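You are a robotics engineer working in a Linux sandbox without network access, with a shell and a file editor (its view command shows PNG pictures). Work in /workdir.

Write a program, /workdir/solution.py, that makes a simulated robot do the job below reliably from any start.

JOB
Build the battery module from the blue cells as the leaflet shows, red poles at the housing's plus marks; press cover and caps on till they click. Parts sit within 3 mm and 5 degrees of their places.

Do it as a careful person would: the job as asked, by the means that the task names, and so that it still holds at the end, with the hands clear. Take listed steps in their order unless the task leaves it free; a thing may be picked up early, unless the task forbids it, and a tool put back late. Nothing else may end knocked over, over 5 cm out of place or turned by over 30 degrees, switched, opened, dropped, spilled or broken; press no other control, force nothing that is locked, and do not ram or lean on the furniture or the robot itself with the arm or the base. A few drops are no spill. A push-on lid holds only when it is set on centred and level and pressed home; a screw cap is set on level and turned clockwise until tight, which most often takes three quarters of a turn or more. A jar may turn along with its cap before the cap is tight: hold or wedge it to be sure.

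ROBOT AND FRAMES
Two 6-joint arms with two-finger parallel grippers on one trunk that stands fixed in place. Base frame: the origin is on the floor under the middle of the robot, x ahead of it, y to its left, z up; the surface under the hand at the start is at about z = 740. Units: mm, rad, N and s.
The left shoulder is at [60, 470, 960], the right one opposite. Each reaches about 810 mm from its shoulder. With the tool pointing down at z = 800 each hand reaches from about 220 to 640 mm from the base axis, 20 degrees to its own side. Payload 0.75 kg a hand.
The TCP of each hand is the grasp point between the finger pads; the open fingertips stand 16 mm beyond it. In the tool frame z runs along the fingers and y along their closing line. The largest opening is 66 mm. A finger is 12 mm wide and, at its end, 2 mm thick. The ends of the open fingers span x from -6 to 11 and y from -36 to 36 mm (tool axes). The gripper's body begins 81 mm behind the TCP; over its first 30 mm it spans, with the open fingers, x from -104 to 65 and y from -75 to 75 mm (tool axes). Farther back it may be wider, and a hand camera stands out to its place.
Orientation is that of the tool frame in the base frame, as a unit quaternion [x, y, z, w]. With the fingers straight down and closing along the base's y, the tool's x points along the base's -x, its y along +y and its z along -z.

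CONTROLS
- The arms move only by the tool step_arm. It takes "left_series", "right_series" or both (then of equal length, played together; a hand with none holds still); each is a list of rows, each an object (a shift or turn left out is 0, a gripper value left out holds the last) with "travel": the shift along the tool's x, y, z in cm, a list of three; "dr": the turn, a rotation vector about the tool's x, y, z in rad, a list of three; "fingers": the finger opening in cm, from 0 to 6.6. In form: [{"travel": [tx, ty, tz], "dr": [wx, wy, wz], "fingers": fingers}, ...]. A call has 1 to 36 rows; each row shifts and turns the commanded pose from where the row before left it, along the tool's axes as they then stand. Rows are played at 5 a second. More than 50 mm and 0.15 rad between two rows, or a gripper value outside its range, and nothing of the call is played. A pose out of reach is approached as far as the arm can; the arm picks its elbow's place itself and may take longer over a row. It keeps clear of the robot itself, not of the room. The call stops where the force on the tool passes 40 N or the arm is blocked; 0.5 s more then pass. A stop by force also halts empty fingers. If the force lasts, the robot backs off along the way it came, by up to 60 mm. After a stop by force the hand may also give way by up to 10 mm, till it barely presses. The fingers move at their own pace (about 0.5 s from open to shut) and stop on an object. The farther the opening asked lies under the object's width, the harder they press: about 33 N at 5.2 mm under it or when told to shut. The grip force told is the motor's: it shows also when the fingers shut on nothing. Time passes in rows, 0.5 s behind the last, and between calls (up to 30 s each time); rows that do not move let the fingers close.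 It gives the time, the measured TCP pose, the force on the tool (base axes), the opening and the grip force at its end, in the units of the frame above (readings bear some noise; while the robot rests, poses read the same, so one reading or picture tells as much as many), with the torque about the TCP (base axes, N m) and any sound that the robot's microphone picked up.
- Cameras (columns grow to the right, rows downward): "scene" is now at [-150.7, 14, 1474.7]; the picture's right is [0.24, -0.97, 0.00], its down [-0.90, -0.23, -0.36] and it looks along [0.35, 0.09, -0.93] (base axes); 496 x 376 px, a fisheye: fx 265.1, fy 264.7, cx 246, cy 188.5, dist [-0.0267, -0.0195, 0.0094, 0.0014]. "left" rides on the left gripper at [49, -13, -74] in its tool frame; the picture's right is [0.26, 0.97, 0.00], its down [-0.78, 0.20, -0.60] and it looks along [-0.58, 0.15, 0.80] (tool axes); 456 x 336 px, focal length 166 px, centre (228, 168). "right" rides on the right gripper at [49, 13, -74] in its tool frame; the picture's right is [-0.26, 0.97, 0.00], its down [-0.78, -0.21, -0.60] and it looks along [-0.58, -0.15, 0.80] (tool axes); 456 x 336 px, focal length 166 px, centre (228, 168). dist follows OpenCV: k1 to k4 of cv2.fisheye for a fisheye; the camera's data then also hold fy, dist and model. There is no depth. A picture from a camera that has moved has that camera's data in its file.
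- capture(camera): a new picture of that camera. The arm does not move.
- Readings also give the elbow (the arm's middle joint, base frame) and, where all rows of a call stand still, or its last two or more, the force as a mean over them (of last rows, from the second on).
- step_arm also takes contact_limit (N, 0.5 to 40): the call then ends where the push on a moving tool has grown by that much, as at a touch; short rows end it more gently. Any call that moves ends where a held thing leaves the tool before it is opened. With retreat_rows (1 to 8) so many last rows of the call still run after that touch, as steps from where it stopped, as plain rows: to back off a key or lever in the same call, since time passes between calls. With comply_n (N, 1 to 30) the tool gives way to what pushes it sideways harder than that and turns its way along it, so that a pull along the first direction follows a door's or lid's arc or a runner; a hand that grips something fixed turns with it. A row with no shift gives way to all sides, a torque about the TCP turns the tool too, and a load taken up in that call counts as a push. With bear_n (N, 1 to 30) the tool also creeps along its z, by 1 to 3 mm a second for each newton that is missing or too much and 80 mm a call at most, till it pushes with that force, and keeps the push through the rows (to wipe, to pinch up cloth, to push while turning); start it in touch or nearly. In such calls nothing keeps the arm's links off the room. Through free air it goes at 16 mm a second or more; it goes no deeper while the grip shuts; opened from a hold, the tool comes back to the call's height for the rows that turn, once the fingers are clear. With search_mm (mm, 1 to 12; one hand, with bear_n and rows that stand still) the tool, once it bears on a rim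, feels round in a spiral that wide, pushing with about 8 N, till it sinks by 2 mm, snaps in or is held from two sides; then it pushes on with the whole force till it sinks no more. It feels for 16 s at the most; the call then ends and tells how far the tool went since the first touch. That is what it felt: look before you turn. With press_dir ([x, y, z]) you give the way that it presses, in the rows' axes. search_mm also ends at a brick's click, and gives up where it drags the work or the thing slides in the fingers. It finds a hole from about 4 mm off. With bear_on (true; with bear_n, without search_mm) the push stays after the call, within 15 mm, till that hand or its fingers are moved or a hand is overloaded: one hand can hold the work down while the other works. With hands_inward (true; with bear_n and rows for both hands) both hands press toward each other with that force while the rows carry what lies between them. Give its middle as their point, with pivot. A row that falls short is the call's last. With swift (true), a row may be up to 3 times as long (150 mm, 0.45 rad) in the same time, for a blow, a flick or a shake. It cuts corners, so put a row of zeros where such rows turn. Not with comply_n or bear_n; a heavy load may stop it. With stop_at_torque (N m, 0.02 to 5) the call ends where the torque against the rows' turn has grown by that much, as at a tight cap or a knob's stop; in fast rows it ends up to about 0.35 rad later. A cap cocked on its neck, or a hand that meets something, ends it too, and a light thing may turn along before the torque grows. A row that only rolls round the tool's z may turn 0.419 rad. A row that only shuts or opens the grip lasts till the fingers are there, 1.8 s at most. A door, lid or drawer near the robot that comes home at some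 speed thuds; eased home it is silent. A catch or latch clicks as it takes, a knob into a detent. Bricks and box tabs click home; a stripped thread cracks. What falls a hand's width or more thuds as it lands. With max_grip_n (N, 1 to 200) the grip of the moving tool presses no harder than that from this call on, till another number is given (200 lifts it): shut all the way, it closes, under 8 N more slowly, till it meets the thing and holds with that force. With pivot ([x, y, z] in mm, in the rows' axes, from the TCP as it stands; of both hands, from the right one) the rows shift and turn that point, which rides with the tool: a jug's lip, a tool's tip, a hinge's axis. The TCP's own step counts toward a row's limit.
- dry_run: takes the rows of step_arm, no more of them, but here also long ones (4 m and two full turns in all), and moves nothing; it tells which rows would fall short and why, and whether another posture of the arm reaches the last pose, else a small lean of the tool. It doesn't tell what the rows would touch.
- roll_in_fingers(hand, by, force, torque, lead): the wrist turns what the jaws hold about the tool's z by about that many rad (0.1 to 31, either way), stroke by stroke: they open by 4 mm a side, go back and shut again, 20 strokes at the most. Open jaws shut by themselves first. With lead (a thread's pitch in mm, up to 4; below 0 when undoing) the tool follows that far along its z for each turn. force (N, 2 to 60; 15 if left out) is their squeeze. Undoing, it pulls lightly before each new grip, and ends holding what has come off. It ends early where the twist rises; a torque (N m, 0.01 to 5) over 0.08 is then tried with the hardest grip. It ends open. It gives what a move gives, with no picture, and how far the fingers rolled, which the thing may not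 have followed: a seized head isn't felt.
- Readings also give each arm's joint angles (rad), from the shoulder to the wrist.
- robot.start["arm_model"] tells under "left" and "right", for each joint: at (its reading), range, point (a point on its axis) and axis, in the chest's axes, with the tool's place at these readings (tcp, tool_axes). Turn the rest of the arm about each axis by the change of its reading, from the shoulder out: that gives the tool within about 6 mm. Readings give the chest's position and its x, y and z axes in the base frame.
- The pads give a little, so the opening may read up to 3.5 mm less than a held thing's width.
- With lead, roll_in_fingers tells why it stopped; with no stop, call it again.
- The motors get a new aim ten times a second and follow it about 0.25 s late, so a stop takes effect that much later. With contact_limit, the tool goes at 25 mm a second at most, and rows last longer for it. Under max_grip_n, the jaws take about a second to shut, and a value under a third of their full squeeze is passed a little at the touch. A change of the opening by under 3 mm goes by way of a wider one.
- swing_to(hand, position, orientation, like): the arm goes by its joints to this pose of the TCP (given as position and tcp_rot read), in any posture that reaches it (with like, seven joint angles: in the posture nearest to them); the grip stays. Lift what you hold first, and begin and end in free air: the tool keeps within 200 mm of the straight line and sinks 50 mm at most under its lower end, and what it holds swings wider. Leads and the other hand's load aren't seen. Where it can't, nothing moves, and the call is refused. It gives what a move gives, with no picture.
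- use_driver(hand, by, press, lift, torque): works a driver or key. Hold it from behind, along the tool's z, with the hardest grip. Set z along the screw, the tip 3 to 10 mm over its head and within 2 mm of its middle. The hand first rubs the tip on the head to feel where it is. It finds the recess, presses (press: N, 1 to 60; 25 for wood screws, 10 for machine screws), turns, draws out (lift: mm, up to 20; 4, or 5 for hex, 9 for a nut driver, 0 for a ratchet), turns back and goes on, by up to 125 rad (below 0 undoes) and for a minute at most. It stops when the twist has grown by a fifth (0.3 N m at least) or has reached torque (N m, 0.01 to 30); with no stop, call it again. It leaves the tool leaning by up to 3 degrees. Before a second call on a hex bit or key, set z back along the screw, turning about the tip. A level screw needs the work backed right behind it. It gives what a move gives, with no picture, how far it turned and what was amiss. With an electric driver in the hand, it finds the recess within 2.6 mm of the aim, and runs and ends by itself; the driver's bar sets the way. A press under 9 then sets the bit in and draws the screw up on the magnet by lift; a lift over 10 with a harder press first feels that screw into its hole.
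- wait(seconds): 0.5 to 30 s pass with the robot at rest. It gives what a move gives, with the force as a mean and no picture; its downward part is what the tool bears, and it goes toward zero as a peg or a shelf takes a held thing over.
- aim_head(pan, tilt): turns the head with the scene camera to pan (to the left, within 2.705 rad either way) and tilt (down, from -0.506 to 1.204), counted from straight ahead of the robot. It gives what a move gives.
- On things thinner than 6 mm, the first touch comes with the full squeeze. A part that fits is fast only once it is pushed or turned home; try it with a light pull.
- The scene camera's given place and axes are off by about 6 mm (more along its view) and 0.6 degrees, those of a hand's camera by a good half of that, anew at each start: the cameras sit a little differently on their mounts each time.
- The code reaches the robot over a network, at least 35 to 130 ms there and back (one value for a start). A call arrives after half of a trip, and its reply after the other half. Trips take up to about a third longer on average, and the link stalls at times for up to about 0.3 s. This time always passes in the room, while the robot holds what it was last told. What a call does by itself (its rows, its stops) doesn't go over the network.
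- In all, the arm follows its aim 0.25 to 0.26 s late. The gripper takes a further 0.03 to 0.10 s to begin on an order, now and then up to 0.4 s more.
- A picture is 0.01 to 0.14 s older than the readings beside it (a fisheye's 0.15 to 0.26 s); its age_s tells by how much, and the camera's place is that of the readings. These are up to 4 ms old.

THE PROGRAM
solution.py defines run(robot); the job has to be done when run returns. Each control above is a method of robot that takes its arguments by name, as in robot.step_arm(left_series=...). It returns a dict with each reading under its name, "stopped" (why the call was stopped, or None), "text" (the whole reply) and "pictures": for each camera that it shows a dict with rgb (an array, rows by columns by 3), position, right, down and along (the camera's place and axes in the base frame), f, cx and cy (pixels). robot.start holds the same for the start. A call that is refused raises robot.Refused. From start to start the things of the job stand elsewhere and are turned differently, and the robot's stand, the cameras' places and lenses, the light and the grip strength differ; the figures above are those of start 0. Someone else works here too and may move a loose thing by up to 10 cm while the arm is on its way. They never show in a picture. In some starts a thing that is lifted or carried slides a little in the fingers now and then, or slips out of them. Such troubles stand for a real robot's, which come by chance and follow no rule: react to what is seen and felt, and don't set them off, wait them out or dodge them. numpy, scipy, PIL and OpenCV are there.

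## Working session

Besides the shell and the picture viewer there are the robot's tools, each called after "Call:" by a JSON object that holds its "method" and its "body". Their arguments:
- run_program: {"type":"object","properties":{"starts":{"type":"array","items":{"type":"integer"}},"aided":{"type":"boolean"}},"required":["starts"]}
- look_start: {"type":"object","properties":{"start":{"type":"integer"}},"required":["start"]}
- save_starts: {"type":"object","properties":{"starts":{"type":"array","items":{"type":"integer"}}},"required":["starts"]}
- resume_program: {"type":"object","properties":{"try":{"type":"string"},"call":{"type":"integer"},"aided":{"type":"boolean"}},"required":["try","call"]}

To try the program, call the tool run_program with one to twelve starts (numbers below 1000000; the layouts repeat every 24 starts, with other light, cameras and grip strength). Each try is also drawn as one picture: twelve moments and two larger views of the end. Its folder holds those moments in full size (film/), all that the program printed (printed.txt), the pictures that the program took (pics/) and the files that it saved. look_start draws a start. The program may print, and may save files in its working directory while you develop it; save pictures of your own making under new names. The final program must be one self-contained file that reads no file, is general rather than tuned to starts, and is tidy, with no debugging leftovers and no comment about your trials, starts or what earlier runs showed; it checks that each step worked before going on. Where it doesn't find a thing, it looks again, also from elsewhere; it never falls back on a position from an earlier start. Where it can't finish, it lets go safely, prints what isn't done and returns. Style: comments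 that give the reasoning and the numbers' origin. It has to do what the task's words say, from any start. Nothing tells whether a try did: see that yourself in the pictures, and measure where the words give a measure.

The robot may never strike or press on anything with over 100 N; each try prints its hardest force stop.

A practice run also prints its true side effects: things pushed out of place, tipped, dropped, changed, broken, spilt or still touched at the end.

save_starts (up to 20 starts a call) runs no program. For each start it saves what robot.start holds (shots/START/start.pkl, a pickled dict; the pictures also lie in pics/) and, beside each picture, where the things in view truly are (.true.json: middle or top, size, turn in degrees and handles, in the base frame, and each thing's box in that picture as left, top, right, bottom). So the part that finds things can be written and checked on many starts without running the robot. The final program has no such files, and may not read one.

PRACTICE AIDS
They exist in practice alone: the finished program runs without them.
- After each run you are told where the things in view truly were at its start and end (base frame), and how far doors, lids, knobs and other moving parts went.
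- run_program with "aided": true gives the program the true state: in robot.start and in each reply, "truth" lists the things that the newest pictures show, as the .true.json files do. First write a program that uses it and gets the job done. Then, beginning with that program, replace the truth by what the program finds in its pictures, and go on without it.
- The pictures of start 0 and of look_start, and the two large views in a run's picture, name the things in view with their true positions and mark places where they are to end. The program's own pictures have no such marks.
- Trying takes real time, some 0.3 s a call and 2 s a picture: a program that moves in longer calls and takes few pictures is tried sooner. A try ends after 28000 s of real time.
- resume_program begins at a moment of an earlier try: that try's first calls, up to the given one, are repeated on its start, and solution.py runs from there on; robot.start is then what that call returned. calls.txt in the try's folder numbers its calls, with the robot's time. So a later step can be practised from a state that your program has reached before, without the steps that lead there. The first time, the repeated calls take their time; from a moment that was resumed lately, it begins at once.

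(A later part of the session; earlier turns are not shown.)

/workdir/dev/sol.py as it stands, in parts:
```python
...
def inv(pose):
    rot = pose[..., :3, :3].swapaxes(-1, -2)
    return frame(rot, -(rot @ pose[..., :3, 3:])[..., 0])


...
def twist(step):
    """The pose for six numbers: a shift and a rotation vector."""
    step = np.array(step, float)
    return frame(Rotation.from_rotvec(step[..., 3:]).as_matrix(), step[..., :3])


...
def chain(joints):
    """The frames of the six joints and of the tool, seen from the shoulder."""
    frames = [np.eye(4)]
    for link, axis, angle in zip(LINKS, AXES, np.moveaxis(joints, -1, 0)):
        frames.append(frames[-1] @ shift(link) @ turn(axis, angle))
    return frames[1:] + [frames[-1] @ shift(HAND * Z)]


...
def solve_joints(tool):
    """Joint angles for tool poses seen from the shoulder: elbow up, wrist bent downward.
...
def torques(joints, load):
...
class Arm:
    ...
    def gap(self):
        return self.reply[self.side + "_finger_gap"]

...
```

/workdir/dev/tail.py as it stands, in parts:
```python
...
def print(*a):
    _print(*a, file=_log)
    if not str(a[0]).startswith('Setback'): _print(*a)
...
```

Call:
{"method": "run_program", "body": {"starts": [96,97,98,99,100,101,102,103], "aided": true}}

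```text
start 96: the program crashed; ended at 803 s after 438 calls; force stops 2, the hardest at 54 N; side effects: md link1 is still touched; picture: runs/014_start96/film.png
truly, at the start (base frame, mm): blue cell middle [395.0, 269.0, 794.0], turned -140.0 degrees; blue cell middle [400.0, 365.0, 797.0], turned 28.0 degrees; blue cell middle [345.0, 490.0, 797.0], turned 90.0 degrees; blue cell middle [529.0, 227.0, 791.0], turned -114.0 degrees; blue cell middle [485.0, 405.0, 797.0], turned 90.0 degrees; blue cell middle [637.0, 462.0, 791.0], turned -175.0 degrees; busbar carrier middle [474.0, -289.0, 760.0], turned -9.0 degrees; copper strap middle [419.0, -342.0, 745.0], turned -74.0 degrees; copper strap middle [450.0, -103.0, 745.0], turned -71.0 degrees; copper strap middle [295.0, 60.0, 745.0], turned 172.0 degrees; copper strap middle [291.0, 20.0, 745.0], turned 158.0 degrees; copper strap middle [320.0, 233.0, 745.0], turned -69.0 degrees; silver strap middle [347.0, -30.0, 745.0], turned -95.0 degrees; silver strap middle [580.0, 55.0, 745.0], turned 95.0 degrees; busbar cover middle [274.0, -326.0, 748.0], turned 98.0 degrees; red pole cap middle [524.0, 114.0, 750.0], turned 73.0 degrees
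truly, at the end (base frame, mm): blue cell middle [434.0, 24.0, 801.0], turned 90.0 degrees; blue cell middle [434.0, 115.0, 801.0], turned -90.0 degrees; blue cell middle [434.0, 174.0, 801.0], turned -90.0 degrees; blue cell middle [434.0, 54.0, 801.0], turned -90.0 degrees; blue cell middle [434.0, 144.0, 801.0], turned 90.0 degrees; blue cell middle [434.0, 84.0, 801.0], turned 90.0 degrees; busbar carrier middle [432.0, 101.0, 849.0], turned -90.0 degrees; silver strap middle [254.0, -61.0, 836.0], turned -88.0 degrees; busbar cover middle [274.0, -326.0, 748.0], turned 98.0 degrees; module housing middle [434.0, 100.0, 793.0], turned -90.0 degrees
Traceback (most recent call last):
  File "solution.py", line 1329, in call
    self.reply = self.robot.step_arm(**{self.side + "_series": rows}, **options)
                 ~~~~~~~~~~~~~~~~~~~^^^^^^^^^^^^^^^^^^^^^^^^^^^^^^^^^^^^^^^^^^^^
  File "solution.py", line 1795, in g
    r = getattr(s.r, name)(**k); _calls[0] += 1
Refused: row 1 steps farther than a row can; nothing moved

The above exception was the direct cause of the following exception:

Traceback (most recent call last):
  File "solution.py", line 1853, in run
    try: _run(_Robot(robot))
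         ~~~~^^^^^^^^^^^^^^^
  File "solution.py", line 1767, in run
    job.park(side)
    ~~~~~~~~^^^^^^
  File "solution.py", line 1484, in park
    arm.travel(pose)
    ~~~~~~~~~~^^^^^^
  File "solution.py", line 1393, in travel
    self.move(route(self.world, self.side, self.joints, self.world.joints(self.side, pose), points)[1:], BRISK, opening)
    ~~~~~~~~~^^^^^^^^^^^^^^^^^^^^^^^^^^^^^^^^^^^^^^^^^^^^^^^^^^^^^^^^^^^^^^^^^^^^^^^^^^^^^^^^^^^^^^^^^^^^^^^^^^^^^^^^^^^
  File "solution.py", line 1373, in move
    stopped = self.play(path, pace, opening)
  File "solution.py", line 1789, in g
    r = f(self, *a, **k); after(self, r, *a, **k); return r
  File "solution.py", line 1355, in play
    stopped = self.call(rows, **options)
  File "solution.py", line 1789, in g
    r = f(self, *a, **k); after(self, r, *a, **k); return r
  File "solution.py", line 1331, in call
    raise Setback(f"a move was refused: {refusal}") from refusal
<run_path>.Setback: a move was refused: row 1 steps farther than a row can; nothing moved

start 97: the program ran to its end; ended at 854 s after 464 calls; force stops 8, the hardest at 40 N; side effects: none; picture: runs/014_start97/film.png
truly, at the start (base frame, mm): blue cell middle [454.0, 276.0, 797.0], turned -160.0 degrees; blue cell middle [397.0, 396.0, 797.0], turned -86.0 degrees; blue cell middle [431.0, 531.0, 753.0], turned -78.0 degrees; blue cell middle [648.0, 301.0, 791.0], turned -141.0 degrees; blue cell middle [535.0, 355.0, 797.0], turned 90.0 degrees; blue cell middle [653.0, 405.0, 791.0], turned -125.0 degrees; busbar carrier middle [577.0, -250.0, 761.0], turned -90.0 degrees; copper strap middle [318.0, -85.0, 745.0], turned 5.0 degrees; copper strap middle [598.0, -68.0, 745.0], turned -116.0 degrees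; copper strap middle [397.0, -356.0, 745.0], turned -14.0 degrees; copper strap middle [570.0, 88.0, 745.0], turned -127.0 degrees; copper strap middle [360.0, -120.0, 745.0], turned -5.0 degrees; silver strap middle [337.0, 156.0, 745.0], turned 91.0 degrees; silver strap middle [607.0, 203.0, 745.0], turned 67.0 degrees; busbar cover middle [438.0, -245.0, 748.0], turned -170.0 degrees; red pole cap middle [301.0, 295.0, 750.0], turned 83.0 degrees
truly, at the end (base frame, mm): blue cell middle [485.0, 66.0, 801.0], turned -90.0 degrees; blue cell middle [485.0, 5.0, 801.0], turned -90.0 degrees; blue cell middle [485.0, -25.0, 801.0], turned 91.0 degrees; blue cell middle [485.0, 36.0, 801.0], turned 90.0 degrees; blue cell middle [485.0, 125.0, 801.0], turned -90.0 degrees; blue cell middle [485.0, 95.0, 801.0], turned 90.0 degrees; busbar carrier middle [485.0, 50.0, 849.0], turned -90.0 degrees; copper strap middle [304.0, 502.0, 745.0], turned 164.0 degrees; busbar cover middle [438.0, -245.0, 748.0], turned -170.0 degrees; mica strip middle [340.0, 765.0, 751.0], turned -89.0 degrees; mica strip middle [425.0, 765.0, 751.0], turned -89.0 degrees
Not done: copper strap, silver strap, silver strap, cover, red cap, black cap

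start 98: the program crashed; ended at 1198 s after 627 calls; force stops 0; side effects: none; picture: runs/014_start98/film.png
truly, at the start (base frame, mm): blue cell middle [395.0, 170.0, 797.0], turned -90.0 degrees; blue cell middle [395.0, 255.0, 797.0], turned -90.0 degrees; blue cell middle [410.0, 433.0, 753.0], turned 72.0 degrees; blue cell middle [637.0, 221.0, 791.0], turned 44.0 degrees; blue cell middle [535.0, 255.0, 797.0], turned 90.0 degrees; blue cell middle [642.0, 327.0, 753.0], turned 16.0 degrees; busbar carrier middle [346.0, -142.0, 751.0], turned -92.0 degrees; copper strap middle [345.0, -441.0, 745.0], turned 105.0 degrees; copper strap middle [555.0, -190.0, 745.0], turned 67.0 degrees; copper strap middle [634.0, -376.0, 745.0], turned 76.0 degrees; copper strap middle [387.0, -165.0, 745.0], turned -170.0 degrees; copper strap middle [339.0, -12.0, 745.0], turned 49.0 degrees; silver strap middle [480.0, -206.0, 745.0], turned -159.0 degrees; silver strap middle [391.0, -103.0, 745.0], turned -67.0 degrees; busbar cover middle [490.0, -377.0, 748.0], turned -79.0 degrees; red pole cap middle [276.0, -231.0, 750.0], turned -84.0 degrees
truly, at the end (base frame, mm): blue cell middle [485.0, 24.0, 801.0], turned -89.0 degrees; blue cell middle [486.0, -6.0, 801.0], turned 91.0 degrees; blue cell middle [486.0, -36.0, 801.0], turned -89.0 degrees; blue cell middle [486.0, -66.0, 801.0], turned 91.0 degrees; blue cell middle [486.0, -96.0, 801.0], turned -90.0 degrees; blue cell middle [486.0, -126.0, 801.0], turned 90.0 degrees; busbar carrier middle [485.0, -52.0, 849.0], turned -89.0 degrees; copper strap middle [500.0, 9.0, 850.0], turned 92.0 degrees; copper strap middle [470.0, -22.0, 850.0], turned 91.0 degrees; copper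 strap middle [471.0, -82.0, 850.0], turned 90.0 degrees; copper strap middle [503.0, -50.0, 850.0], turned 90.0 degrees; silver strap middle [468.0, 39.0, 850.0], turned -89.0 degrees; busbar cover middle [488.0, -51.0, 857.0], turned -86.0 degrees; mica strip middle [340.0, 665.0, 751.0], turned -89.0 degrees; mica strip middle [425.0, 665.0, 751.0], turned -90.0 degrees; end block middle [340.0, 840.0, 756.0], turned -90.0 degrees
Traceback (most recent call last):
  File "solution.py", line 1853, in run
    try: _run(_Robot(robot))
         ~~~~^^^^^^^^^^^^^^^
  File "solution.py", line 1767, in run
    job.park(side)
    ~~~~~~~~^^^^^^
  File "solution.py", line 1484, in park
    arm.travel(pose)
    ~~~~~~~~~~^^^^^^
  File "solution.py", line 1393, in travel
    self.move(route(self.world, self.side, self.joints, self.world.joints(self.side, pose), points)[1:], BRISK, opening)
    ~~~~~~~~~^^^^^^^^^^^^^^^^^^^^^^^^^^^^^^^^^^^^^^^^^^^^^^^^^^^^^^^^^^^^^^^^^^^^^^^^^^^^^^^^^^^^^^^^^^^^^^^^^^^^^^^^^^^
  File "solution.py", line 1375, in move
    raise Setback(stopped or f"something is in the way of the {self.side} hand")
<run_path>.Setback: something is in the way of the right hand

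start 99: the program crashed; ended at 999 s after 548 calls; force stops 0; side effects: none; picture: runs/014_start99/film.png
truly, at the start (base frame, mm): blue cell middle [352.0, 292.0, 791.0], turned 132.0 degrees; blue cell middle [395.0, 455.0, 797.0], turned -90.0 degrees; blue cell middle [322.0, 602.0, 791.0], turned -141.0 degrees; blue cell middle [602.0, 337.0, 791.0], turned -34.0 degrees; blue cell middle [476.0, 423.0, 797.0], turned -63.0 degrees; blue cell middle [653.0, 535.0, 791.0], turned 112.0 degrees; busbar carrier middle [581.0, -122.0, 761.0], turned 83.0 degrees; copper strap middle [616.0, 152.0, 745.0], turned 92.0 degrees; copper strap middle [328.0, 36.0, 745.0], turned 33.0 degrees; copper strap middle [339.0, -144.0, 745.0], turned -62.0 degrees; copper strap middle [544.0, -116.0, 745.0], turned -81.0 degrees; silver strap middle [358.0, -79.0, 745.0], turned -50.0 degrees; silver strap middle [583.0, 79.0, 745.0], turned -112.0 degrees; busbar cover middle [464.0, -118.0, 748.0], turned -83.0 degrees; black pole cap middle [607.0, 250.0, 750.0], turned 33.0 degrees; module housing middle [485.0, 150.0, 793.0], turned -90.0 degrees
truly, at the end (base frame, mm): blue cell middle [484.0, 165.0, 801.0], turned -89.0 degrees; blue cell middle [484.0, 195.0, 801.0], turned 90.0 degrees; blue cell middle [485.0, 104.0, 801.0], turned -90.0 degrees; blue cell middle [485.0, 134.0, 801.0], turned 91.0 degrees; blue cell middle [484.0, 224.0, 801.0], turned -90.0 degrees; blue cell middle [485.0, 74.0, 801.0], turned 90.0 degrees; busbar carrier middle [482.0, 151.0, 852.0], turned -89.0 degrees; copper strap middle [495.0, 211.0, 855.0], turned 91.0 degrees; silver strap middle [466.0, 240.0, 851.0], turned -86.0 degrees; busbar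 cover middle [482.0, 151.0, 855.0], turned -89.0 degrees
Traceback (most recent call last):
  File "solution.py", line 1853, in run
    try: _run(_Robot(robot))
         ~~~~^^^^^^^^^^^^^^^
  File "solution.py", line 1767, in run
    job.park(side)
    ~~~~~~~~^^^^^^
  File "solution.py", line 1484, in park
    arm.travel(pose)
    ~~~~~~~~~~^^^^^^
  File "solution.py", line 1393, in travel
    self.move(route(self.world, self.side, self.joints, self.world.joints(self.side, pose), points)[1:], BRISK, opening)
    ~~~~~~~~~^^^^^^^^^^^^^^^^^^^^^^^^^^^^^^^^^^^^^^^^^^^^^^^^^^^^^^^^^^^^^^^^^^^^^^^^^^^^^^^^^^^^^^^^^^^^^^^^^^^^^^^^^^^
  File "solution.py", line 1375, in move
    raise Setback(stopped or f"something is in the way of the {self.side} hand")
<run_path>.Setback: something is in the way of the left hand

start 100: the program crashed; ended at 772 s after 403 calls; force stops 0; side effects: none; picture: runs/014_start100/film.png
truly, at the start (base frame, mm): blue cell middle [345.0, 220.0, 797.0], turned -90.0 degrees; blue cell middle [360.0, 270.0, 797.0], turned -99.0 degrees; blue cell middle [407.0, 456.0, 791.0], turned 139.0 degrees; blue cell middle [485.0, 220.0, 797.0], turned -90.0 degrees; blue cell middle [586.0, 285.0, 791.0], turned 51.0 degrees; blue cell middle [581.0, 416.0, 791.0], turned -33.0 degrees; busbar carrier middle [411.0, -397.0, 756.0], turned 178.0 degrees; copper strap middle [252.0, -353.0, 745.0], turned 70.0 degrees; copper strap middle [303.0, -153.0, 745.0], turned 42.0 degrees; copper strap middle [308.0, -248.0, 745.0], turned 111.0 degrees; copper strap middle [332.0, -79.0, 745.0], turned -141.0 degrees; copper strap middle [264.0, -54.0, 745.0], turned -78.0 degrees; silver strap middle [318.0, 123.0, 745.0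], turned 149.0 degrees; silver strap middle [324.0, 17.0, 745.0], turned -16.0 degrees; busbar cover middle [395.0, -254.0, 748.0], turned 88.0 degrees; red pole cap middle [557.0, -112.0, 750.0], turned 30.0 degrees
truly, at the end (base frame, mm): blue cell middle [435.0, -75.0, 801.0], turned 90.0 degrees; blue cell middle [435.0, -45.0, 801.0], turned -90.0 degrees; blue cell middle [435.0, 75.0, 801.0], turned -90.0 degrees; blue cell middle [435.0, -15.0, 801.0], turned 90.0 degrees; blue cell middle [436.0, 15.0, 801.0], turned -90.0 degrees; blue cell middle [435.0, 45.0, 801.0], turned 90.0 degrees; busbar carrier middle [436.0, -1.0, 849.0], turned -90.0 degrees; silver strap middle [279.0, 131.0, 745.0], turned -147.0 degrees; busbar cover middle [395.0, -254.0, 748.0], turned 88.0 degrees; black pole cap middle [326.0, 80.0, 750.0], turned 76.0 degrees; module housing middle [435.0, 0.0, 793.0], turned -90.0 degrees; mica strip middle [290.0, 715.0, 751.0], turned -89.0 degrees; mica strip middle [375.0, 715.0, 751.0], turned -90.0 degrees; mica strip middle [460.0, 715.0, 751.0], turned -89.0 degrees
Traceback (most recent call last):
  File "solution.py", line 1329, in call
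    self.reply = self.robot.step_arm(**{self.side + "_series": rows}, **options)
                 ~~~~~~~~~~~~~~~~~~~^^^^^^^^^^^^^^^^^^^^^^^^^^^^^^^^^^^^^^^^^^^^
  File "solution.py", line 1795, in g
    r = getattr(s.r, name)(**k); _calls[0] += 1
Refused: row 1 steps farther than a row can; nothing moved

The above exception was the direct cause of the following exception:

Traceback (most recent call last):
  File "solution.py", line 1853, in run
    try: _run(_Robot(robot))
         ~~~~^^^^^^^^^^^^^^^
  File "solution.py", line 1767, in run
    job.park(side)
    ~~~~~~~~^^^^^^
  File "solution.py", line 1484, in park
    arm.travel(pose)
    ~~~~~~~~~~^^^^^^
  File "solution.py", line 1393, in travel
    self.move(route(self.world, self.side, self.joints, self.world.joints(self.side, pose), points)[1:], BRISK, opening)
    ~~~~~~~~~^^^^^^^^^^^^^^^^^^^^^^^^^^^^^^^^^^^^^^^^^^^^^^^^^^^^^^^^^^^^^^^^^^^^^^^^^^^^^^^^^^^^^^^^^^^^^^^^^^^^^^^^^^^
  File "solution.py", line 1373, in move
    stopped = self.play(path, pace, opening)
  File "solution.py", line 1789, in g
    r = f(self, *a, **k); after(self, r, *a, **k); return r
  File "solution.py", line 1355, in play
    stopped = self.call(rows, **options)
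  File "solution.py", line 1789, in g
    r = f(self, *a, **k); after(self, r, *a, **k); return r
  File "solution.py", line 1331, in call
    raise Setback(f"a move was refused: {refusal}") from refusal
<run_path>.Setback: a move was refused: row 1 steps farther than a row can; nothing moved

start 101: the program crashed; ended at 408 s after 187 calls; force stops 0; side effects: md cell4 is still touched; picture: runs/014_start101/film.png
truly, at the start (base frame, mm): blue cell middle [341.0, 2.0, 791.0], turned 98.0 degrees; blue cell middle [395.0, 255.0, 797.0], turned -90.0 degrees; blue cell middle [483.0, 214.0, 797.0], turned -59.0 degrees; blue cell middle [648.0, 164.0, 791.0], turned 112.0 degrees; blue cell middle [573.0, 292.0, 797.0], turned -153.0 degrees; blue cell middle [555.0, 426.0, 753.0], turned -136.0 degrees; busbar carrier middle [577.0, -350.0, 761.0], turned -90.0 degrees; copper strap middle [499.0, -506.0, 745.0], turned 156.0 degrees; copper strap middle [457.0, -285.0, 745.0], turned -97.0 degrees; copper strap middle [379.0, -208.0, 745.0], turned 70.0 degrees; copper strap middle [311.0, -75.0, 745.0], turned 119.0 degrees; copper strap middle [368.0, -462.0, 745.0], turned 52.0 degrees; silver strap middle [397.0, -34.0, 745.0], turned 82.0 degrees; silver strap middle [381.0, -119.0, 745.0], turned 64.0 degrees; busbar cover middle [313.0, -286.0, 748.0], turned -91.0 degrees; black pole cap middle [293.0, 182.0, 750.0], turned 128.0 degrees
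truly, at the end (base frame, mm): blue cell middle [485.0, -94.0, 801.0], turned -90.0 degrees; blue cell middle [485.0, 26.0, 801.0], turned -90.0 degrees; blue cell middle [485.0, -34.0, 801.0], turned -90.0 degrees; blue cell middle [648.0, 164.0, 791.0], turned 112.0 degrees; blue cell middle [485.0, -17.0, 891.0], turned 90.0 degrees; blue cell middle [555.0, 426.0, 753.0], turned -136.0 degrees; busbar carrier middle [577.0, -350.0, 761.0], turned -90.0 degrees; copper strap middle [457.0, -285.0, 745.0], turned -97.0 degrees; copper strap middle [379.0, -208.0, 745.0], turned 70.0 degrees; copper strap middle [311.0, -75.0, 745.0], turned 119.0 degrees; copper strap middle [368.0, -462.0, 745.0], turned 52.0 degrees; silver strap middle [381.0, -119.0, 745.0], turned 64.0 degrees; busbar cover middle [313.0, -286.0, 748.0], turned -91.0 degrees; red pole cap middle [609.0, -52.0, 750.0], turned -88.0 degrees; black pole cap middle [293.0, 182.0, 750.0], turned 128.0 degrees; module housing middle [485.0, -49.0, 793.0], turned -90.0 degrees
Traceback (most recent call last):
  File "solution.py", line 1329, in call
    self.reply = self.robot.step_arm(**{self.side + "_series": rows}, **options)
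                 ~~~~~~~~~~~~~~~~~~~^^^^^^^^^^^^^^^^^^^^^^^^^^^^^^^^^^^^^^^^^^^^
  File "solution.py", line 1795, in g
    r = getattr(s.r, name)(**k); _calls[0] += 1
Refused: row 1 steps farther than a row can; nothing moved

The above exception was the direct cause of the following exception:

Traceback (most recent call last):
  File "solution.py", line 1853, in run
    try: _run(_Robot(robot))
         ~~~~^^^^^^^^^^^^^^^
  File "solution.py", line 1767, in run
    job.park(side)
    ~~~~~~~~^^^^^^
  File "solution.py", line 1484, in park
    arm.travel(pose)
    ~~~~~~~~~~^^^^^^
  File "solution.py", line 1393, in travel
    self.move(route(self.world, self.side, self.joints, self.world.joints(self.side, pose), points)[1:], BRISK, opening)
    ~~~~~~~~~^^^^^^^^^^^^^^^^^^^^^^^^^^^^^^^^^^^^^^^^^^^^^^^^^^^^^^^^^^^^^^^^^^^^^^^^^^^^^^^^^^^^^^^^^^^^^^^^^^^^^^^^^^^
  File "solution.py", line 1373, in move
    stopped = self.play(path, pace, opening)
  File "solution.py", line 1789, in g
    r = f(self, *a, **k); after(self, r, *a, **k); return r
  File "solution.py", line 1355, in play
    stopped = self.call(rows, **options)
  File "solution.py", line 1789, in g
    r = f(self, *a, **k); after(self, r, *a, **k); return r
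  File "solution.py", line 1331, in call
    raise Setback(f"a move was refused: {refusal}") from refusal
<run_path>.Setback: a move was refused: row 1 steps farther than a row can; nothing moved

start 102: the program crashed; ended at 529 s after 262 calls; force stops 0; side effects: none; picture: runs/014_start102/film.png
truly, at the start (base frame, mm): blue cell middle [331.0, 211.0, 791.0], turned 58.0 degrees; blue cell middle [283.0, 392.0, 753.0], turned 20.0 degrees; blue cell middle [536.0, 527.0, 791.0], turned -100.0 degrees; blue cell middle [502.0, 214.0, 797.0], turned -143.0 degrees; blue cell middle [459.0, 289.0, 797.0], turned -92.0 degrees; blue cell middle [613.0, 419.0, 791.0], turned -80.0 degrees; busbar carrier middle [595.0, -54.0, 756.0], turned 95.0 degrees; copper strap middle [409.0, -269.0, 745.0], turned -155.0 degrees; copper strap middle [414.0, -195.0, 745.0], turned -105.0 degrees; copper strap middle [371.0, 19.0, 745.0], turned 53.0 degrees; copper strap middle [340.0, -226.0, 745.0], turned -49.0 degrees; silver strap middle [310.0, 72.0, 745.0], turned -102.0 degrees; silver strap middle [376.0, -92.0, 745.0], turned -15.0 degrees; busbar cover middle [502.0, -211.0, 748.0], turned 92.0 degrees; black pole cap middle [382.0, -37.0, 750.0], turned -92.0 degrees; module housing middle [485.0, 50.0, 793.0], turned -90.0 degrees
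truly, at the end (base frame, mm): blue cell middle [485.0, 125.0, 801.0], turned -90.0 degrees; blue cell middle [283.0, 392.0, 753.0], turned 20.0 degrees; blue cell middle [485.0, 66.0, 801.0], turned -89.0 degrees; blue cell middle [484.0, 35.0, 801.0], turned 90.0 degrees; blue cell middle [485.0, 95.0, 801.0], turned 90.0 degrees; blue cell middle [485.0, 5.0, 801.0], turned -90.0 degrees; busbar carrier middle [595.0, -54.0, 756.0], turned 95.0 degrees; copper strap middle [409.0, -269.0, 745.0], turned -155.0 degrees; copper strap middle [517.0, -386.0, 745.0], turned 70.0 degrees; copper strap middle [371.0, 19.0, 745.0], turned 53.0 degrees; silver strap middle [376.0, -92.0, 745.0], turned -15.0 degrees; busbar cover middle [502.0, -211.0, 748.0], turned 92.0 degrees; black pole cap middle [382.0, -37.0, 750.0], turned -92.0 degrees; module housing middle [484.0, 51.0, 793.0], turned -90.0 degrees; mica strip middle [340.0, 765.0, 751.0], turned -89.0 degrees; mica strip middle [425.0, 765.0, 751.0], turned -90.0 degrees
Traceback (most recent call last):
  File "solution.py", line 1329, in call
    self.reply = self.robot.step_arm(**{self.side + "_series": rows}, **options)
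                 ~~~~~~~~~~~~~~~~~~~^^^^^^^^^^^^^^^^^^^^^^^^^^^^^^^^^^^^^^^^^^^^
  File "solution.py", line 1795, in g
    r = getattr(s.r, name)(**k); _calls[0] += 1
Refused: row 1 steps farther than a row can; nothing moved

The above exception was the direct cause of the following exception:

Traceback (most recent call last):
  File "solution.py", line 1853, in run
    try: _run(_Robot(robot))
         ~~~~^^^^^^^^^^^^^^^
  File "solution.py", line 1767, in run
    job.park(side)
    ~~~~~~~~^^^^^^
  File "solution.py", line 1484, in park
    arm.travel(pose)
    ~~~~~~~~~~^^^^^^
  File "solution.py", line 1393, in travel
    self.move(route(self.world, self.side, self.joints, self.world.joints(self.side, pose), points)[1:], BRISK, opening)
    ~~~~~~~~~^^^^^^^^^^^^^^^^^^^^^^^^^^^^^^^^^^^^^^^^^^^^^^^^^^^^^^^^^^^^^^^^^^^^^^^^^^^^^^^^^^^^^^^^^^^^^^^^^^^^^^^^^^^
  File "solution.py", line 1373, in move
    stopped = self.play(path, pace, opening)
  File "solution.py", line 1789, in g
    r = f(self, *a, **k); after(self, r, *a, **k); return r
  File "solution.py", line 1355, in play
    stopped = self.call(rows, **options)
  File "solution.py", line 1789, in g
    r = f(self, *a, **k); after(self, r, *a, **k); return r
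  File "solution.py", line 1331, in call
    raise Setback(f"a move was refused: {refusal}") from refusal
<run_path>.Setback: a move was refused: row 1 steps farther than a row can; nothing moved

start 103: the program ran to its end; ended at 409 s after 148 calls; force stops 0; side effects: none; picture: runs/014_start103/film.png
truly, at the start (base frame, mm): blue cell middle [245.0, 228.0, 753.0], turned -85.0 degrees; blue cell middle [395.0, 267.0, 797.0], turned -45.0 degrees; blue cell middle [375.0, 470.0, 791.0], turned 74.0 degrees; blue cell middle [592.0, 161.0, 753.0], turned 170.0 degrees; blue cell middle [639.0, 227.0, 791.0], turned -3.0 degrees; blue cell middle [589.0, 341.0, 791.0], turned 98.0 degrees; busbar carrier middle [554.0, -83.0, 749.0], turned 89.0 degrees; copper strap middle [298.0, -265.0, 745.0], turned -73.0 degrees; copper strap middle [602.0, -336.0, 745.0], turned 129.0 degrees; copper strap middle [292.0, -382.0, 745.0], turned 39.0 degrees; copper strap middle [479.0, -255.0, 745.0], turned 78.0 degrees; copper strap middle [282.0, -154.0, 745.0], turned 180.0 degrees; silver strap middle [447.0, -380.0, 745.0], turned -162.0 degrees; busbar cover middle [404.0, -247.0, 748.0], turned -76.0 degrees; red pole cap middle [341.0, 153.0, 750.0], turned 178.0 degrees; module housing middle [435.0, 0.0, 793.0], turned -90.0 degrees
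truly, at the end (base frame, mm): blue cell middle [245.0, 228.0, 753.0], turned -85.0 degrees; blue cell middle [395.0, 267.0, 797.0], turned -45.0 degrees; blue cell middle [435.0, 75.0, 801.0], turned -89.0 degrees; blue cell middle [592.0, 161.0, 753.0], turned 170.0 degrees; blue cell middle [278.0, 155.0, 791.0], turned 38.0 degrees; blue cell middle [589.0, 341.0, 791.0], turned 98.0 degrees; busbar carrier middle [554.0, -83.0, 749.0], turned 89.0 degrees; copper strap middle [298.0, -265.0, 745.0], turned -73.0 degrees; copper strap middle [602.0, -336.0, 745.0], turned 129.0 degrees; copper strap middle [292.0, -382.0, 745.0], turned 39.0 degrees; copper strap middle [479.0, -255.0, 745.0], turned 78.0 degrees; copper strap middle [282.0, -154.0, 745.0], turned 180.0 degrees; silver strap middle [525.0, 91.0, 745.0], turned -86.0 degrees; silver strap middle [447.0, -380.0, 745.0], turned -162.0 degrees; busbar cover middle [404.0, -247.0, 748.0], turned -76.0 degrees; red pole cap middle [341.0, 153.0, 750.0], turned 178.0 degrees
Not done: cell, cell, cell, cell, cell, carrier, copper strap, copper strap, copper strap, copper strap, copper strap, silver strap, silver strap, cover, red cap, black cap
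```

```bash
cd /workdir; for s in 96 97 100 101 102 103; do echo "== $s"; grep -n -m3 -i "setback" runs/014_start$s/trace.txt | cut -c1-200; done
```

```text
== 96
337:Setback: the cell does not sit in its place
698:Setback: the silver strap doesn't sit in the hand as it should
737:Setback: the silver strap doesn't sit in the hand as it should
== 97
613:Setback: the copper strap is not where it was
705:Setback: the copper strap can't be reached
753:Setback: stopped in row 3 (left hand): the force on the tool passed its limit at 40 N (the readings are from after the stop); the commanded pose is now the measured one
== 100
574:Setback: the silver strap is not where it was
650:Setback: the silver strap doesn't sit in the hand as it should
676:Setback: something is in the way of the right hand
== 101
65:Setback: something is in the way of the left hand
151:Setback: something is in the way of the right hand
285:Setback: something is in the way of the left hand
== 102
235:Setback: something is in the way of the left hand
239:Setback: something is in the way of the left hand
242:Setback: something is in the way of the left hand
== 103
193:Setback: something is in the way of the left hand
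197:Setback: something is in the way of the left hand
201:Setback: something is in the way of the left hand
```

```bash
cd /workdir/runs; sed -n '57,68p;143,152p;275,290p' 014_start101/trace.txt | cut -c1-230; echo; sed -n '226,244p' 014_start102/trace.txt | cut -c1-230; echo;  sed -n '186,198p' 014_start103/trace.txt | cut -c1-230
```

```text
    call#49 t150 l n2  gap66.0 F[ 9 -5 -3]  
      miss [ 0.8 -1.  -0.3] q [ 0.4  5.  -7.8 -3.7  6.4  0.2] way [-0.3 -1.   1.  -1.  -1.   1. ] fr [0.7 1.1 1.3 0.4 0.4 1.2] at [-0.45, 0.443, 1.77, -0.375, 0.609, -2.344] aim [-0.4516, 0.4098, 1.7737, -0.3729, 0.6007, -2.3386]
    call#50 t151 l n2  gap57.6 F[ 2 -1  0]  
    call#51 t153 l n7  gap57.6 F[ 0  0 -9]  
      miss [-1.5  0.1 -3.2] q [-0.6  3.9  4.7 -2.9 -2.5  4.1] way [ 0.4 -1.  -1.   1.   1.  -1. ] fr [0.7 1.2 1.4 0.4 0.7 1.2] at [-0.45, 0.363, 1.738, -0.333, 0.723, -2.395] aim [-0.4477, 0.326, 1.7104, -0.3317, 0.7238, -2.4046]
    look#2 cell held=True ok=True pres 0.82 agree 0.83 d [-0.3 -1.  -0.7] [-0.8 -0.7 -0.7] true [-265.   -6.   92.] yaw 30 tilt 0 err [0.9 1.2 0.6]
    call#53 t158 l n18  gap57.6 F[-15  14  -6]  
      miss [-1.2  1.8 -9.4] q [ 0.2  5.8 17.1  1.8 -5.   2.2] way [-1.   1.   1.   1.   0.7 -1. ] fr [0.7 1.2 1.5 0.6 0.9 1.3] at [-0.707, 0.806, 0.735, -0.304, 1.346, -2.302] aim [-0.7117, 0.793, 0.709, -0.3085, 1.3494, -2.3101]
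Setback: something is in the way of the left hand
    call#54 t165 l n32  gap57.6 F[ 12 -13  -2]  
    call#55 t172 l n32  gap57.6 F[1 0 2]  
      miss [ 1.9 -0.4 -1.4] q [ 3.9  7.9 -8.5 -5.6  2.9  3.2] way [-0.9  1.   1.   1.  -1.  -1. ] fr [0.7 1.2 1.5 0.6 0.9 1.3] at [-0.96, 0.354, 1.763, 0.288, 0.738, 2.337] aim [-0.968, 0.3412, 1.7648, 0.2963, 0.7312, 2.3279]
      miss [ 0.2 -1.1 -1.2] q [-0.5  0.7  1.4 -3.4  1.9  0.4] way [ 0.4  1.  -1.  -1.   1.   1. ] fr [0.7 0.9 0.8 0.8 0.8 0.9] at [1.061, 0.846, 1.114, 0.089, 0.672, -0.119] aim [1.0631, 0.8351, 1.0944, 0.0916, 0.6676, -0.1154]
    call#97 t248 r n2  gap36.0 F[-2 -6 -2]  
      miss [1.3 0.5 2.2] q [-0.5  0.7 -9.6 -5.4  8.9  0.4] way [ 0.4 -0.5 -0.9  1.  -1.  -0.3] fr [0.7 0.9 0.8 0.7 0.7 0.9] at [1.061, 0.846, 1.103, 0.087, 0.679, -0.119] aim [1.0631, 0.8171, 1.0945, 0.0939, 0.6652, -0.1205]
    call#98 t249 r n2  gap36.0 F[ 2  4 -1]  
      miss [1.6 1.2 1.8] q [-0.5  0.7 -5.6 -3.4 -2.1  0.4] way [ 0.4 -0.5  1.   1.  -1.  -0.3] fr [0.7 0.9 0.7 1.  1.2 0.9] at [1.061, 0.846, 1.107, 0.089, 0.668, -0.119] aim [1.0631, 0.817, 1.1027, 0.0943, 0.6645, -0.1205]
    call#99 t250 r n2  gap25.5 F[5 8 0]  
    call#100 t252 r n7  gap25.5 F[ 0  2 -9]  
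      miss [ -2.7  -2.4 -10. ] q [ -0.2  10.5   8.5   9.3   1.5 -11. ] way [ 0.2 -1.  -1.  -1.   1.   1. ] fr [0.7 0.9 0.8 1.1 1.1 0.9] at [1.061, 0.794, 1.077, 0.089, 0.768, -0.115] aim [1.062, 0.7429, 1.0465, 0.0788, 0.7619, -0.
Setback: something is in the way of the right hand
    call#101 t260 r n34  gap25.5 F[ 1 -2  2]  
    call#170 t393 l n28  gap57.6 F[-15  11  -6]  
    call#171 t399 l n28  gap57.6 F[ 20 -16  -2]  
      miss [ 0.2 -1.5 -1.7] q [-3.6  6.4 -7.6  6.9 -0.8 -0.9] way [-1. -1.  1. -1. -1.  1.] fr [0.9 1.2 1.2 1.2 0.4 1.2] at [-0.702, 0.812, 0.747, -0.45, 1.23, -2.248] aim [-0.704, 0.7612, 0.7437, -0.464, 1.227, -2.2417]
    look#28 cell held=True ok=True pres 0.91 agree 0.78 d [-0.4 -2.7 -4.5] [-1.6  0.4  0.6] true [-41.   0. 158.] yaw 0 tilt 3 err [-2.9  1.5  2.8]
    call#173 t401 l n4  gap57.6 F[-18  14  -6]  
      miss [ 0.9  0.  -3.3] q [  1.1  12.5 -14.    0.4   8.4  -3.9] way [ 1.  1. -1. -1.  1. -1.] fr [0.8 1.2 1.3 1.6 0.4 1.2] at [-0.693, 0.853, 0.66, -0.464, 1.307, -2.267] aim [-0.6888, 0.8336, 0.6496, -0.4722, 1.2962, -2.2685]
    call#174 t402 l n2  gap57.6 F[ 15 -11  -3]  
      miss [ 1.6 -0.4 -0.2] q [  1.1   7.5 -13.    0.4   3.4  -0.9] way [-0.7 -1.   1.  -0.3 -1.   1. ] fr [0.8 1.1 1.1 1.6 0.4 1.1] at [-0.693, 0.848, 0.661, -0.464, 1.302, -2.264] aim [-0.6978, 0.7969, 0.6628, -0.4704, 1.295, -2
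    call#175 t404 l n8  gap57.6 F[ 8 -6 22]  
      miss [  0.7 -12.7  42.4] q [ -5.7 -48.4 -21.6 -38.4 -14.1   2.2] way [-0.9  1.   1.  -1.  -1.   1. ] fr [0.8 1.2 1.3 1.6 0.6 1.2] at [-0.7, 0.808, 0.833, -0.534, 1.107, -2.171] aim [-0.6987, 0.8485, 0.8446, -0.5034, 1.1176, 
Setback: something is in the way of the left hand
Setback: a move was refused: row 1 steps farther than a row can; nothing moved
Setback: a move was refused: row 1 steps farther than a row can; nothing moved
Setback: a move was refused: row 1 steps farther than a row can; nothing moved
Setback: a move was refused: row 1 steps farther than a row can; nothing moved
Setback: a move was refused: row 1 steps farther than a row can; nothing moved

    call#137 t304 l n3  gap57.6 F[10 -9 -3]  
      miss [-1.2  0.6 -3.1] q [-0.7  3.2  2.2  2.6  2.1  2.2] way [ 1.  -1.  -0.2 -1.  -1.   1. ] fr [0.7 1.7 1.6 1.8 1.2 0.7] at [-0.691, 0.792, 1.1, -0.55, 0.897, -1.915] aim [-0.6859, 0.7367, 1.0797, -0.5601, 0.8903, -1.9139]
    call#138 t305 l n2  gap57.6 F[ 9 -8 -4]  
      miss [-0.8  0.5 -3. ] q [-0.7  3.2  2.2  2.6  0.1  2.2] way [ 0.5 -1.  -1.  -1.  -1.  -1. ] fr [0.7 1.8 1.6 1.9 1.3 0.7] at [-0.691, 0.792, 1.1, -0.55, 0.895, -1.915] aim [-0.6883, 0.7361, 1.0723, -0.5603, 0.8901, -1.9203]
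    look#22 cell held=True ok=True pres 1.12 agree 0.58 d [-0.  -0.3  0.1] [-0.2  0.   0. ] true [ 47.   1. 102.] yaw 0 tilt 3 err [-2.5 -2.2 -1.4]
    call#140 t307 l n2  gap57.6 F[10 -7 -5]  
      miss [-2.7  2.5 -6.3] q [ -0.6  -2.1  22.4  -0.6 -10.5  -0.1] way [ 0.4 -1.   1.  -1.  -1.   0.1] fr [0.7 1.8 1.6 2.  1.3 0.7] at [-0.691, 0.785, 1.124, -0.553, 0.88, -1.915] aim [-0.6887, 0.7338, 1.0936, -0.5602, 0.8857, -1
    call#141 t308 l n3  gap57.6 F[-12  10  -1]  
      miss [ -2.9   2.1 -19.5] q [-0.6 27.9  6.4  0.4 -3.5  8.9] way [ 0.4  1.  -1.   0.4  1.   0.1] fr [0.7 1.8 1.3 2.  0.8 0.7] at [-0.691, 0.815, 1.108, -0.552, 0.887, -1.906] aim [-0.6887, 0.7886, 1.0778, -0.5561, 0.8888, -1.9
Setback: something is in the way of the left hand
    call#142 t316 l n32  gap57.6 F[ 12 -12  -2]  
    call#143 t323 l n32  gap57.6 F[ 2 -1  1]  
      miss [ -0.1   4.2 -11.1] q [ 6.3 25.8 -1.1 -7.   1.9 12.5] way [ 0.6  1.   1.   1.  -1.  -1. ] fr [0.7 1.8 1.3 2.  0.8 0.7] at [-0.984, 0.361, 1.976, 0.918, 0.777, 1.517] aim [-0.9876, 0.3368, 1.9713, 0.9333, 0.7757, 1.5012]
Setback: something is in the way of the left hand
    call#144 t326 l n16  gap57.6 F[-5 16  0]  
      miss [ -5.1   4.8 -21.9] q [ -1.4  23.8  16.4 -17.9  -5.2   9.9] way [-1.  1. -1. -1. -1.  1.] fr [0.7 1.8 1.3 2.  0.8 0.7] at [-1.269, 0.85, 1.101, 0.384, 0.695, 2.676] aim [-1.2722, 0.8277, 1.0604, 0.4021, 0.6944, 2.6694]
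Setback: something is in the way of the left hand
    call#145 t332 l n23  gap57.6 F[ 2 -1  1]  
      miss [ 0.9  4.7 -6. ] q [12.4 18.1 -0.2 -7.2 -0.3 23.1] way [ 1.  1.  1.  1. -1. -1.] fr [0.7 1.8 1.3 2.  0.8 0.7] at [-1.042, 0.117, 2.354, 0.969, 0.813, 1.234] aim [-1.0499, 0.1005, 2.3505, 0.9841, 0.8155, 1.2076]

    call#117 t289 l n3  gap57.8 F[-3  5 -7]  
      miss [-0.9  2.7 -6.1] q [1.4 7.3 4.1 4.6 4.4 0.6] way [-1.  -1.  -1.  -1.   0.4 -0.4] fr [1.  1.6 1.2 1.8 2.  1.4] at [-0.805, 0.696, 1.22, -0.271, 0.927, -2.199] aim [-0.8131, 0.6411, 1.193, -0.2807, 0.9208, -2.2022]
    call#118 t290 l n3  gap57.8 F[-2  3 -7]  
      miss [ 0.5  1.2 -2.6] q [  1.4   6.3  -4.9   4.6   7.4 -10.4] way [-0.9 -1.  -1.  -1.  -1.  -0.4] fr [1.  1.7 1.3 2.  1.9 1.4] at [-0.805, 0.695, 1.211, -0.271, 0.93, -2.21] aim [-0.8126, 0.6398, 1.1927, -0.2809, 0.9168, -2.
    look#16 cell held=True ok=True pres 1.02 agree 0.80 d [1.  0.9 0.5] [ 0.5 -0.6  0.1] true [-15.   2. 102.] yaw 1 tilt 2 err [-1.3 -0.8 -0.6]
    call#120 t291 l n2  gap57.8 F[-8  8 -1]  
      miss [  0.6   1.8 -14.3] q [ 2.1 26.1 -2.5  2.1 -3.5  4. ] way [-1.   1.  -1.  -0.1  1.   1. ] fr [1.1 1.7 1.2 2.  2.  1.4] at [-0.805, 0.723, 1.197, -0.269, 0.941, -2.204] aim [-0.814, 0.6981, 1.1767, -0.2736, 0.9447, -2.20
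Setback: something is in the way of the left hand
    call#121 t296 l n19  gap57.8 F[-3  5 -3]  
    call#122 t300 l n19  gap57.8 F[ 1 -1  0]  
      miss [ -3.2   4.1 -14.7] q [ 0.5 20.2 19.9 -2.9 -9.7 -0.3] way [-0.8  1.   1.   1.  -1.   1. ] fr [1.1 1.7 1.2 2.  2.  1.4] at [-1.002, 0.876, 0.97, -0.106, 1.681, -0.428] aim [-1.0079, 0.857, 0.9423, -0.1012, 1.6912, -0.421
Setback: something is in the way of the left hand
    call#123 t305 l n20  gap57.8 F[-1  2 -8]  
```

```bash
cd /workdir; cat > dev/cm.py <<'EOF'
import re,glob,pickle
from sol import *
np.set_printoptions(precision=2,suppress=True,linewidth=190)
def arr(s): return np.array([float(x) for x in re.findall(r'-?\d+\.?\d*(?:e-?\d+)?',s)])
def parse(run):
    L=open(run+'/trace.txt').read().split('\n');out={'l':[],'r':[]};side=None;held={'l':0,'r':0};last={};kind=None;seg={'l':0,'r':0};gap={}
    for i,l in enumerate(L):
        if l.startswith((' LEG',' ROOM')): kind=l.split()[1]
        m=re.match(r'    call#\d+ t\d+ (\w) n(\d+) (\{.*\})? gap([\d.]+) F\[(.*?)\] (.*)',l)
        if m:
            side=m[1];g=float(m[4]);F=arr(m[5])
            if m[3] or 'stopped' in m[6]: seg[side]+=1;last.pop(side,None)
            held[side]=(56.5<g<58.5 or 24<g<27) and kind=='cell'
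        m=re.match(r'      miss \[(.*?)\] q \[(.*?)\] way \[(.*?)\] fr \[(.*?)\] at \[(.*?)\] aim \[(.*?)\]',l)
        if m:
            miss,way,at,aim=arr(m[2])/1e3,arr(m[3]),arr(m[5]),arr(m[6])
            nx=L[i+1];m2=re.match(r'    call#\d+ t\d+ \w n2  gap([\d.]+)',nx)
            nolearn=nx.startswith(('   down','Setback')) or (m2 and float(m2[1])>g+4 and not L[i+2].startswith('      miss'))
            if side in last:
                pa,C,pat=last[side];C=C@inv(chain(pa)[-1])@chain(aim)[-1]
            else: C=chain(aim)[-1];pat=at
            contact=nolearn and not nx.startswith('Setback') or np.abs(arr(m[1])).max()>25
            out[side].append(dict(C=C,at=at,way=way,moved=at-pat,load=held[side],seg=seg[side],contact=contact,aim=aim,miss=miss,F=F,line=i))
            last[side]=(aim if nolearn else aim+0.5*miss*np.abs(way),C,at)
    return out
if __name__=='__main__':
    D={(r[-3:],s):v for r in sorted(glob.glob('/workdir/runs/014_*')) for s,v in parse(r).items()}
    pickle.dump(D,open('/tmp/cm.pkl','wb'))
    from scipy.optimize import least_squares
    for key,d in D.items():
        d=[x for x in d if x['seg']==0 and not x['contact']]
        if len(d)<40: continue
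        C=np.array([x['C'] for x in d]);at=np.array([x['at'] for x in d]);way=np.array([x['way'] for x in d]);mv=np.array([x['moved'] for x in d]);load=np.array([x['load'] for x in d])
        ok=(np.abs(way)>.99)&(np.abs(mv)>0.0025);t0=torques(at,0);t1=torques(at,1)-t0
        def res(p,full=False):
            q=solve_joints(twist(p[:6])@C);tau=t0+t1*(p[18]*load)[:,None]
            r=(at-q+np.pi)%(2*np.pi)-np.pi-np.r_[0,p[6:10],0]/1e3*tau+way*(p[10:16]+np.r_[0,p[16],p[17],0,0,0]*np.abs(tau))/1e3
            return r*1e3 if full else r[ok]*1e3
        p0=np.r_[np.zeros(6),2.5,3.7,12,10,6.5,1,5.5,1.5,1.5,4.5,1.4,0,.25]
        f=least_squares(res,p0,loss='soft_l1',f_scale=3,x_scale=np.r_[1,1,1,.002,.002,.002,np.ones(12),.05]);p=f.x;r=res(p,True)
        print(key,len(d),'E',p[:3].round(0),(p[3:6]*1e3).round(0),'sag',p[6:10].round(1),'fr',p[10:16].round(1),p[16:18].round(1),'m%.2f'%p[18],'sd',np.array([r[ok[:,j],j].std() for j in range(6)]).round(1))
EOF
cd dev; OMP_NUM_THREADS=1 python3 cm.py
```

```text
('100', 'l') 140 E [ 1. -0.  1.] [5. 4. 2.] sag [ 2.2  4.  12.5  3. ] fr [5.1 5.8 6.4 0.8 1.5 4.7] [ 0.9 -0. ] m0.53 sd [3.3 3.4 7.1 3.1 5.5 4.2]
('100', 'r') 73 E [-1. -1. -0.] [-6.  3. -3.] sag [ 2.7  2.6 -0.1 26. ] fr [6.3 4.4 1.8 1.1 0.7 4.2] [1.1 1. ] m0.25 sd [2.4 3.5 6.1 3.8 4.6 4.4]
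('101', 'l') 47 E [-2.  1.  1.] [3. 7. 2.] sag [ 2.7  2.5 10.9  5.7] fr [4.5 5.2 8.3 1.4 0.2 5.5] [ 1.  -0.1] m0.52 sd [3.3 3.5 7.6 3.2 5.  4.6]
('101', 'r') 52 E [-0. -1. -1.] [-1.  5.  4.] sag [ 2.6  2.7 12.  12.9] fr [ 3.6  1.8 -1.1  2.   1.3  4.1] [1.2 1.5] m0.63 sd [1.8 4.4 8.1 2.5 5.8 3.8]
('102', 'l') 57 E [-1.  1.  0.] [4. 3. 0.] sag [ 2.9  2.7 14.6  8.1] fr [5.  4.4 6.8 1.3 0.4 4.5] [1.2 0.1] m0.43 sd [1.8 3.1 5.2 2.5 3.6 3.3]
('103', 'l') 44 E [-2.  0.  1.] [5. 4. 2.] sag [ 2.8  2.6 16.2  4.8] fr [5.8 3.6 1.4 0.6 2.  5.3] [1.1 1. ] m0.54 sd [2.4 2.6 4.5 2.4 4.  3.4]
('t96', 'r') 54 E [-0. -3.  0.] [-6.  2.  5.] sag [ 3.2  2.7 17.4  6.9] fr [ 3.6 -0.   5.9  2.5  1.1  5.1] [ 1.6 -0.3] m0.25 sd [3.3 3.2 5.8 2.7 4.  3.5]
('t97', 'l') 164 E [-5.  1.  2.] [2. 6. 0.] sag [ 3.5  0.   8.2 14.6] fr [4.8 4.4 3.6 1.2 1.9 4.2] [1.2 0.7] m0.63 sd [ 2.9  6.6 10.2  4.9  7.1  5.5]
('t97', 'r') 58 E [-2. -1.  1.] [-6.  6. -1.] sag [ 2.9  2.7 12.5  9. ] fr [4.5 3.2 1.3 1.3 1.3 3.9] [1.4 1.4] m0.25 sd [1.5 4.5 7.9 3.1 5.1 3.7]
('t98', 'l') 130 E [-2.  1.  1.] [5. 7. 1.] sag [ 2.8  2.3 12.  10.8] fr [5.2 4.  4.2 1.7 2.1 4.4] [1.2 0.6] m0.47 sd [2.5 3.8 5.7 3.5 4.5 4.4]
('t98', 'r') 207 E [-0. -1.  1.] [-3.  4.  1.] sag [ 2.6  3.4 15.5  1.7] fr [4.4 4.8 5.7 1.4 0.8 3.5] [ 1.1 -0.1] m0.52 sd [2.2 3.5 6.3 4.  5.  5.4]
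('t99', 'l') 266 E [-2.  0. -1.] [3. 5. 4.] sag [3.  1.8 9.6 4.6] fr [4.9 2.4 5.2 0.9 1.3 5.2] [1.3 0.7] m0.41 sd [2.9 4.3 8.6 3.3 6.2 4.8]
('t99', 'r') 43 E [-2.  0.  1.] [-5.  3. -2.] sag [ 3.2  2.7 14.1 13.6] fr [ 4.9  1.3 16.9  0.8  0.1  2.3] [ 1.6 -3.6] m0.25 sd [2.  3.8 6.3 2.1 4.8 3.6]
```

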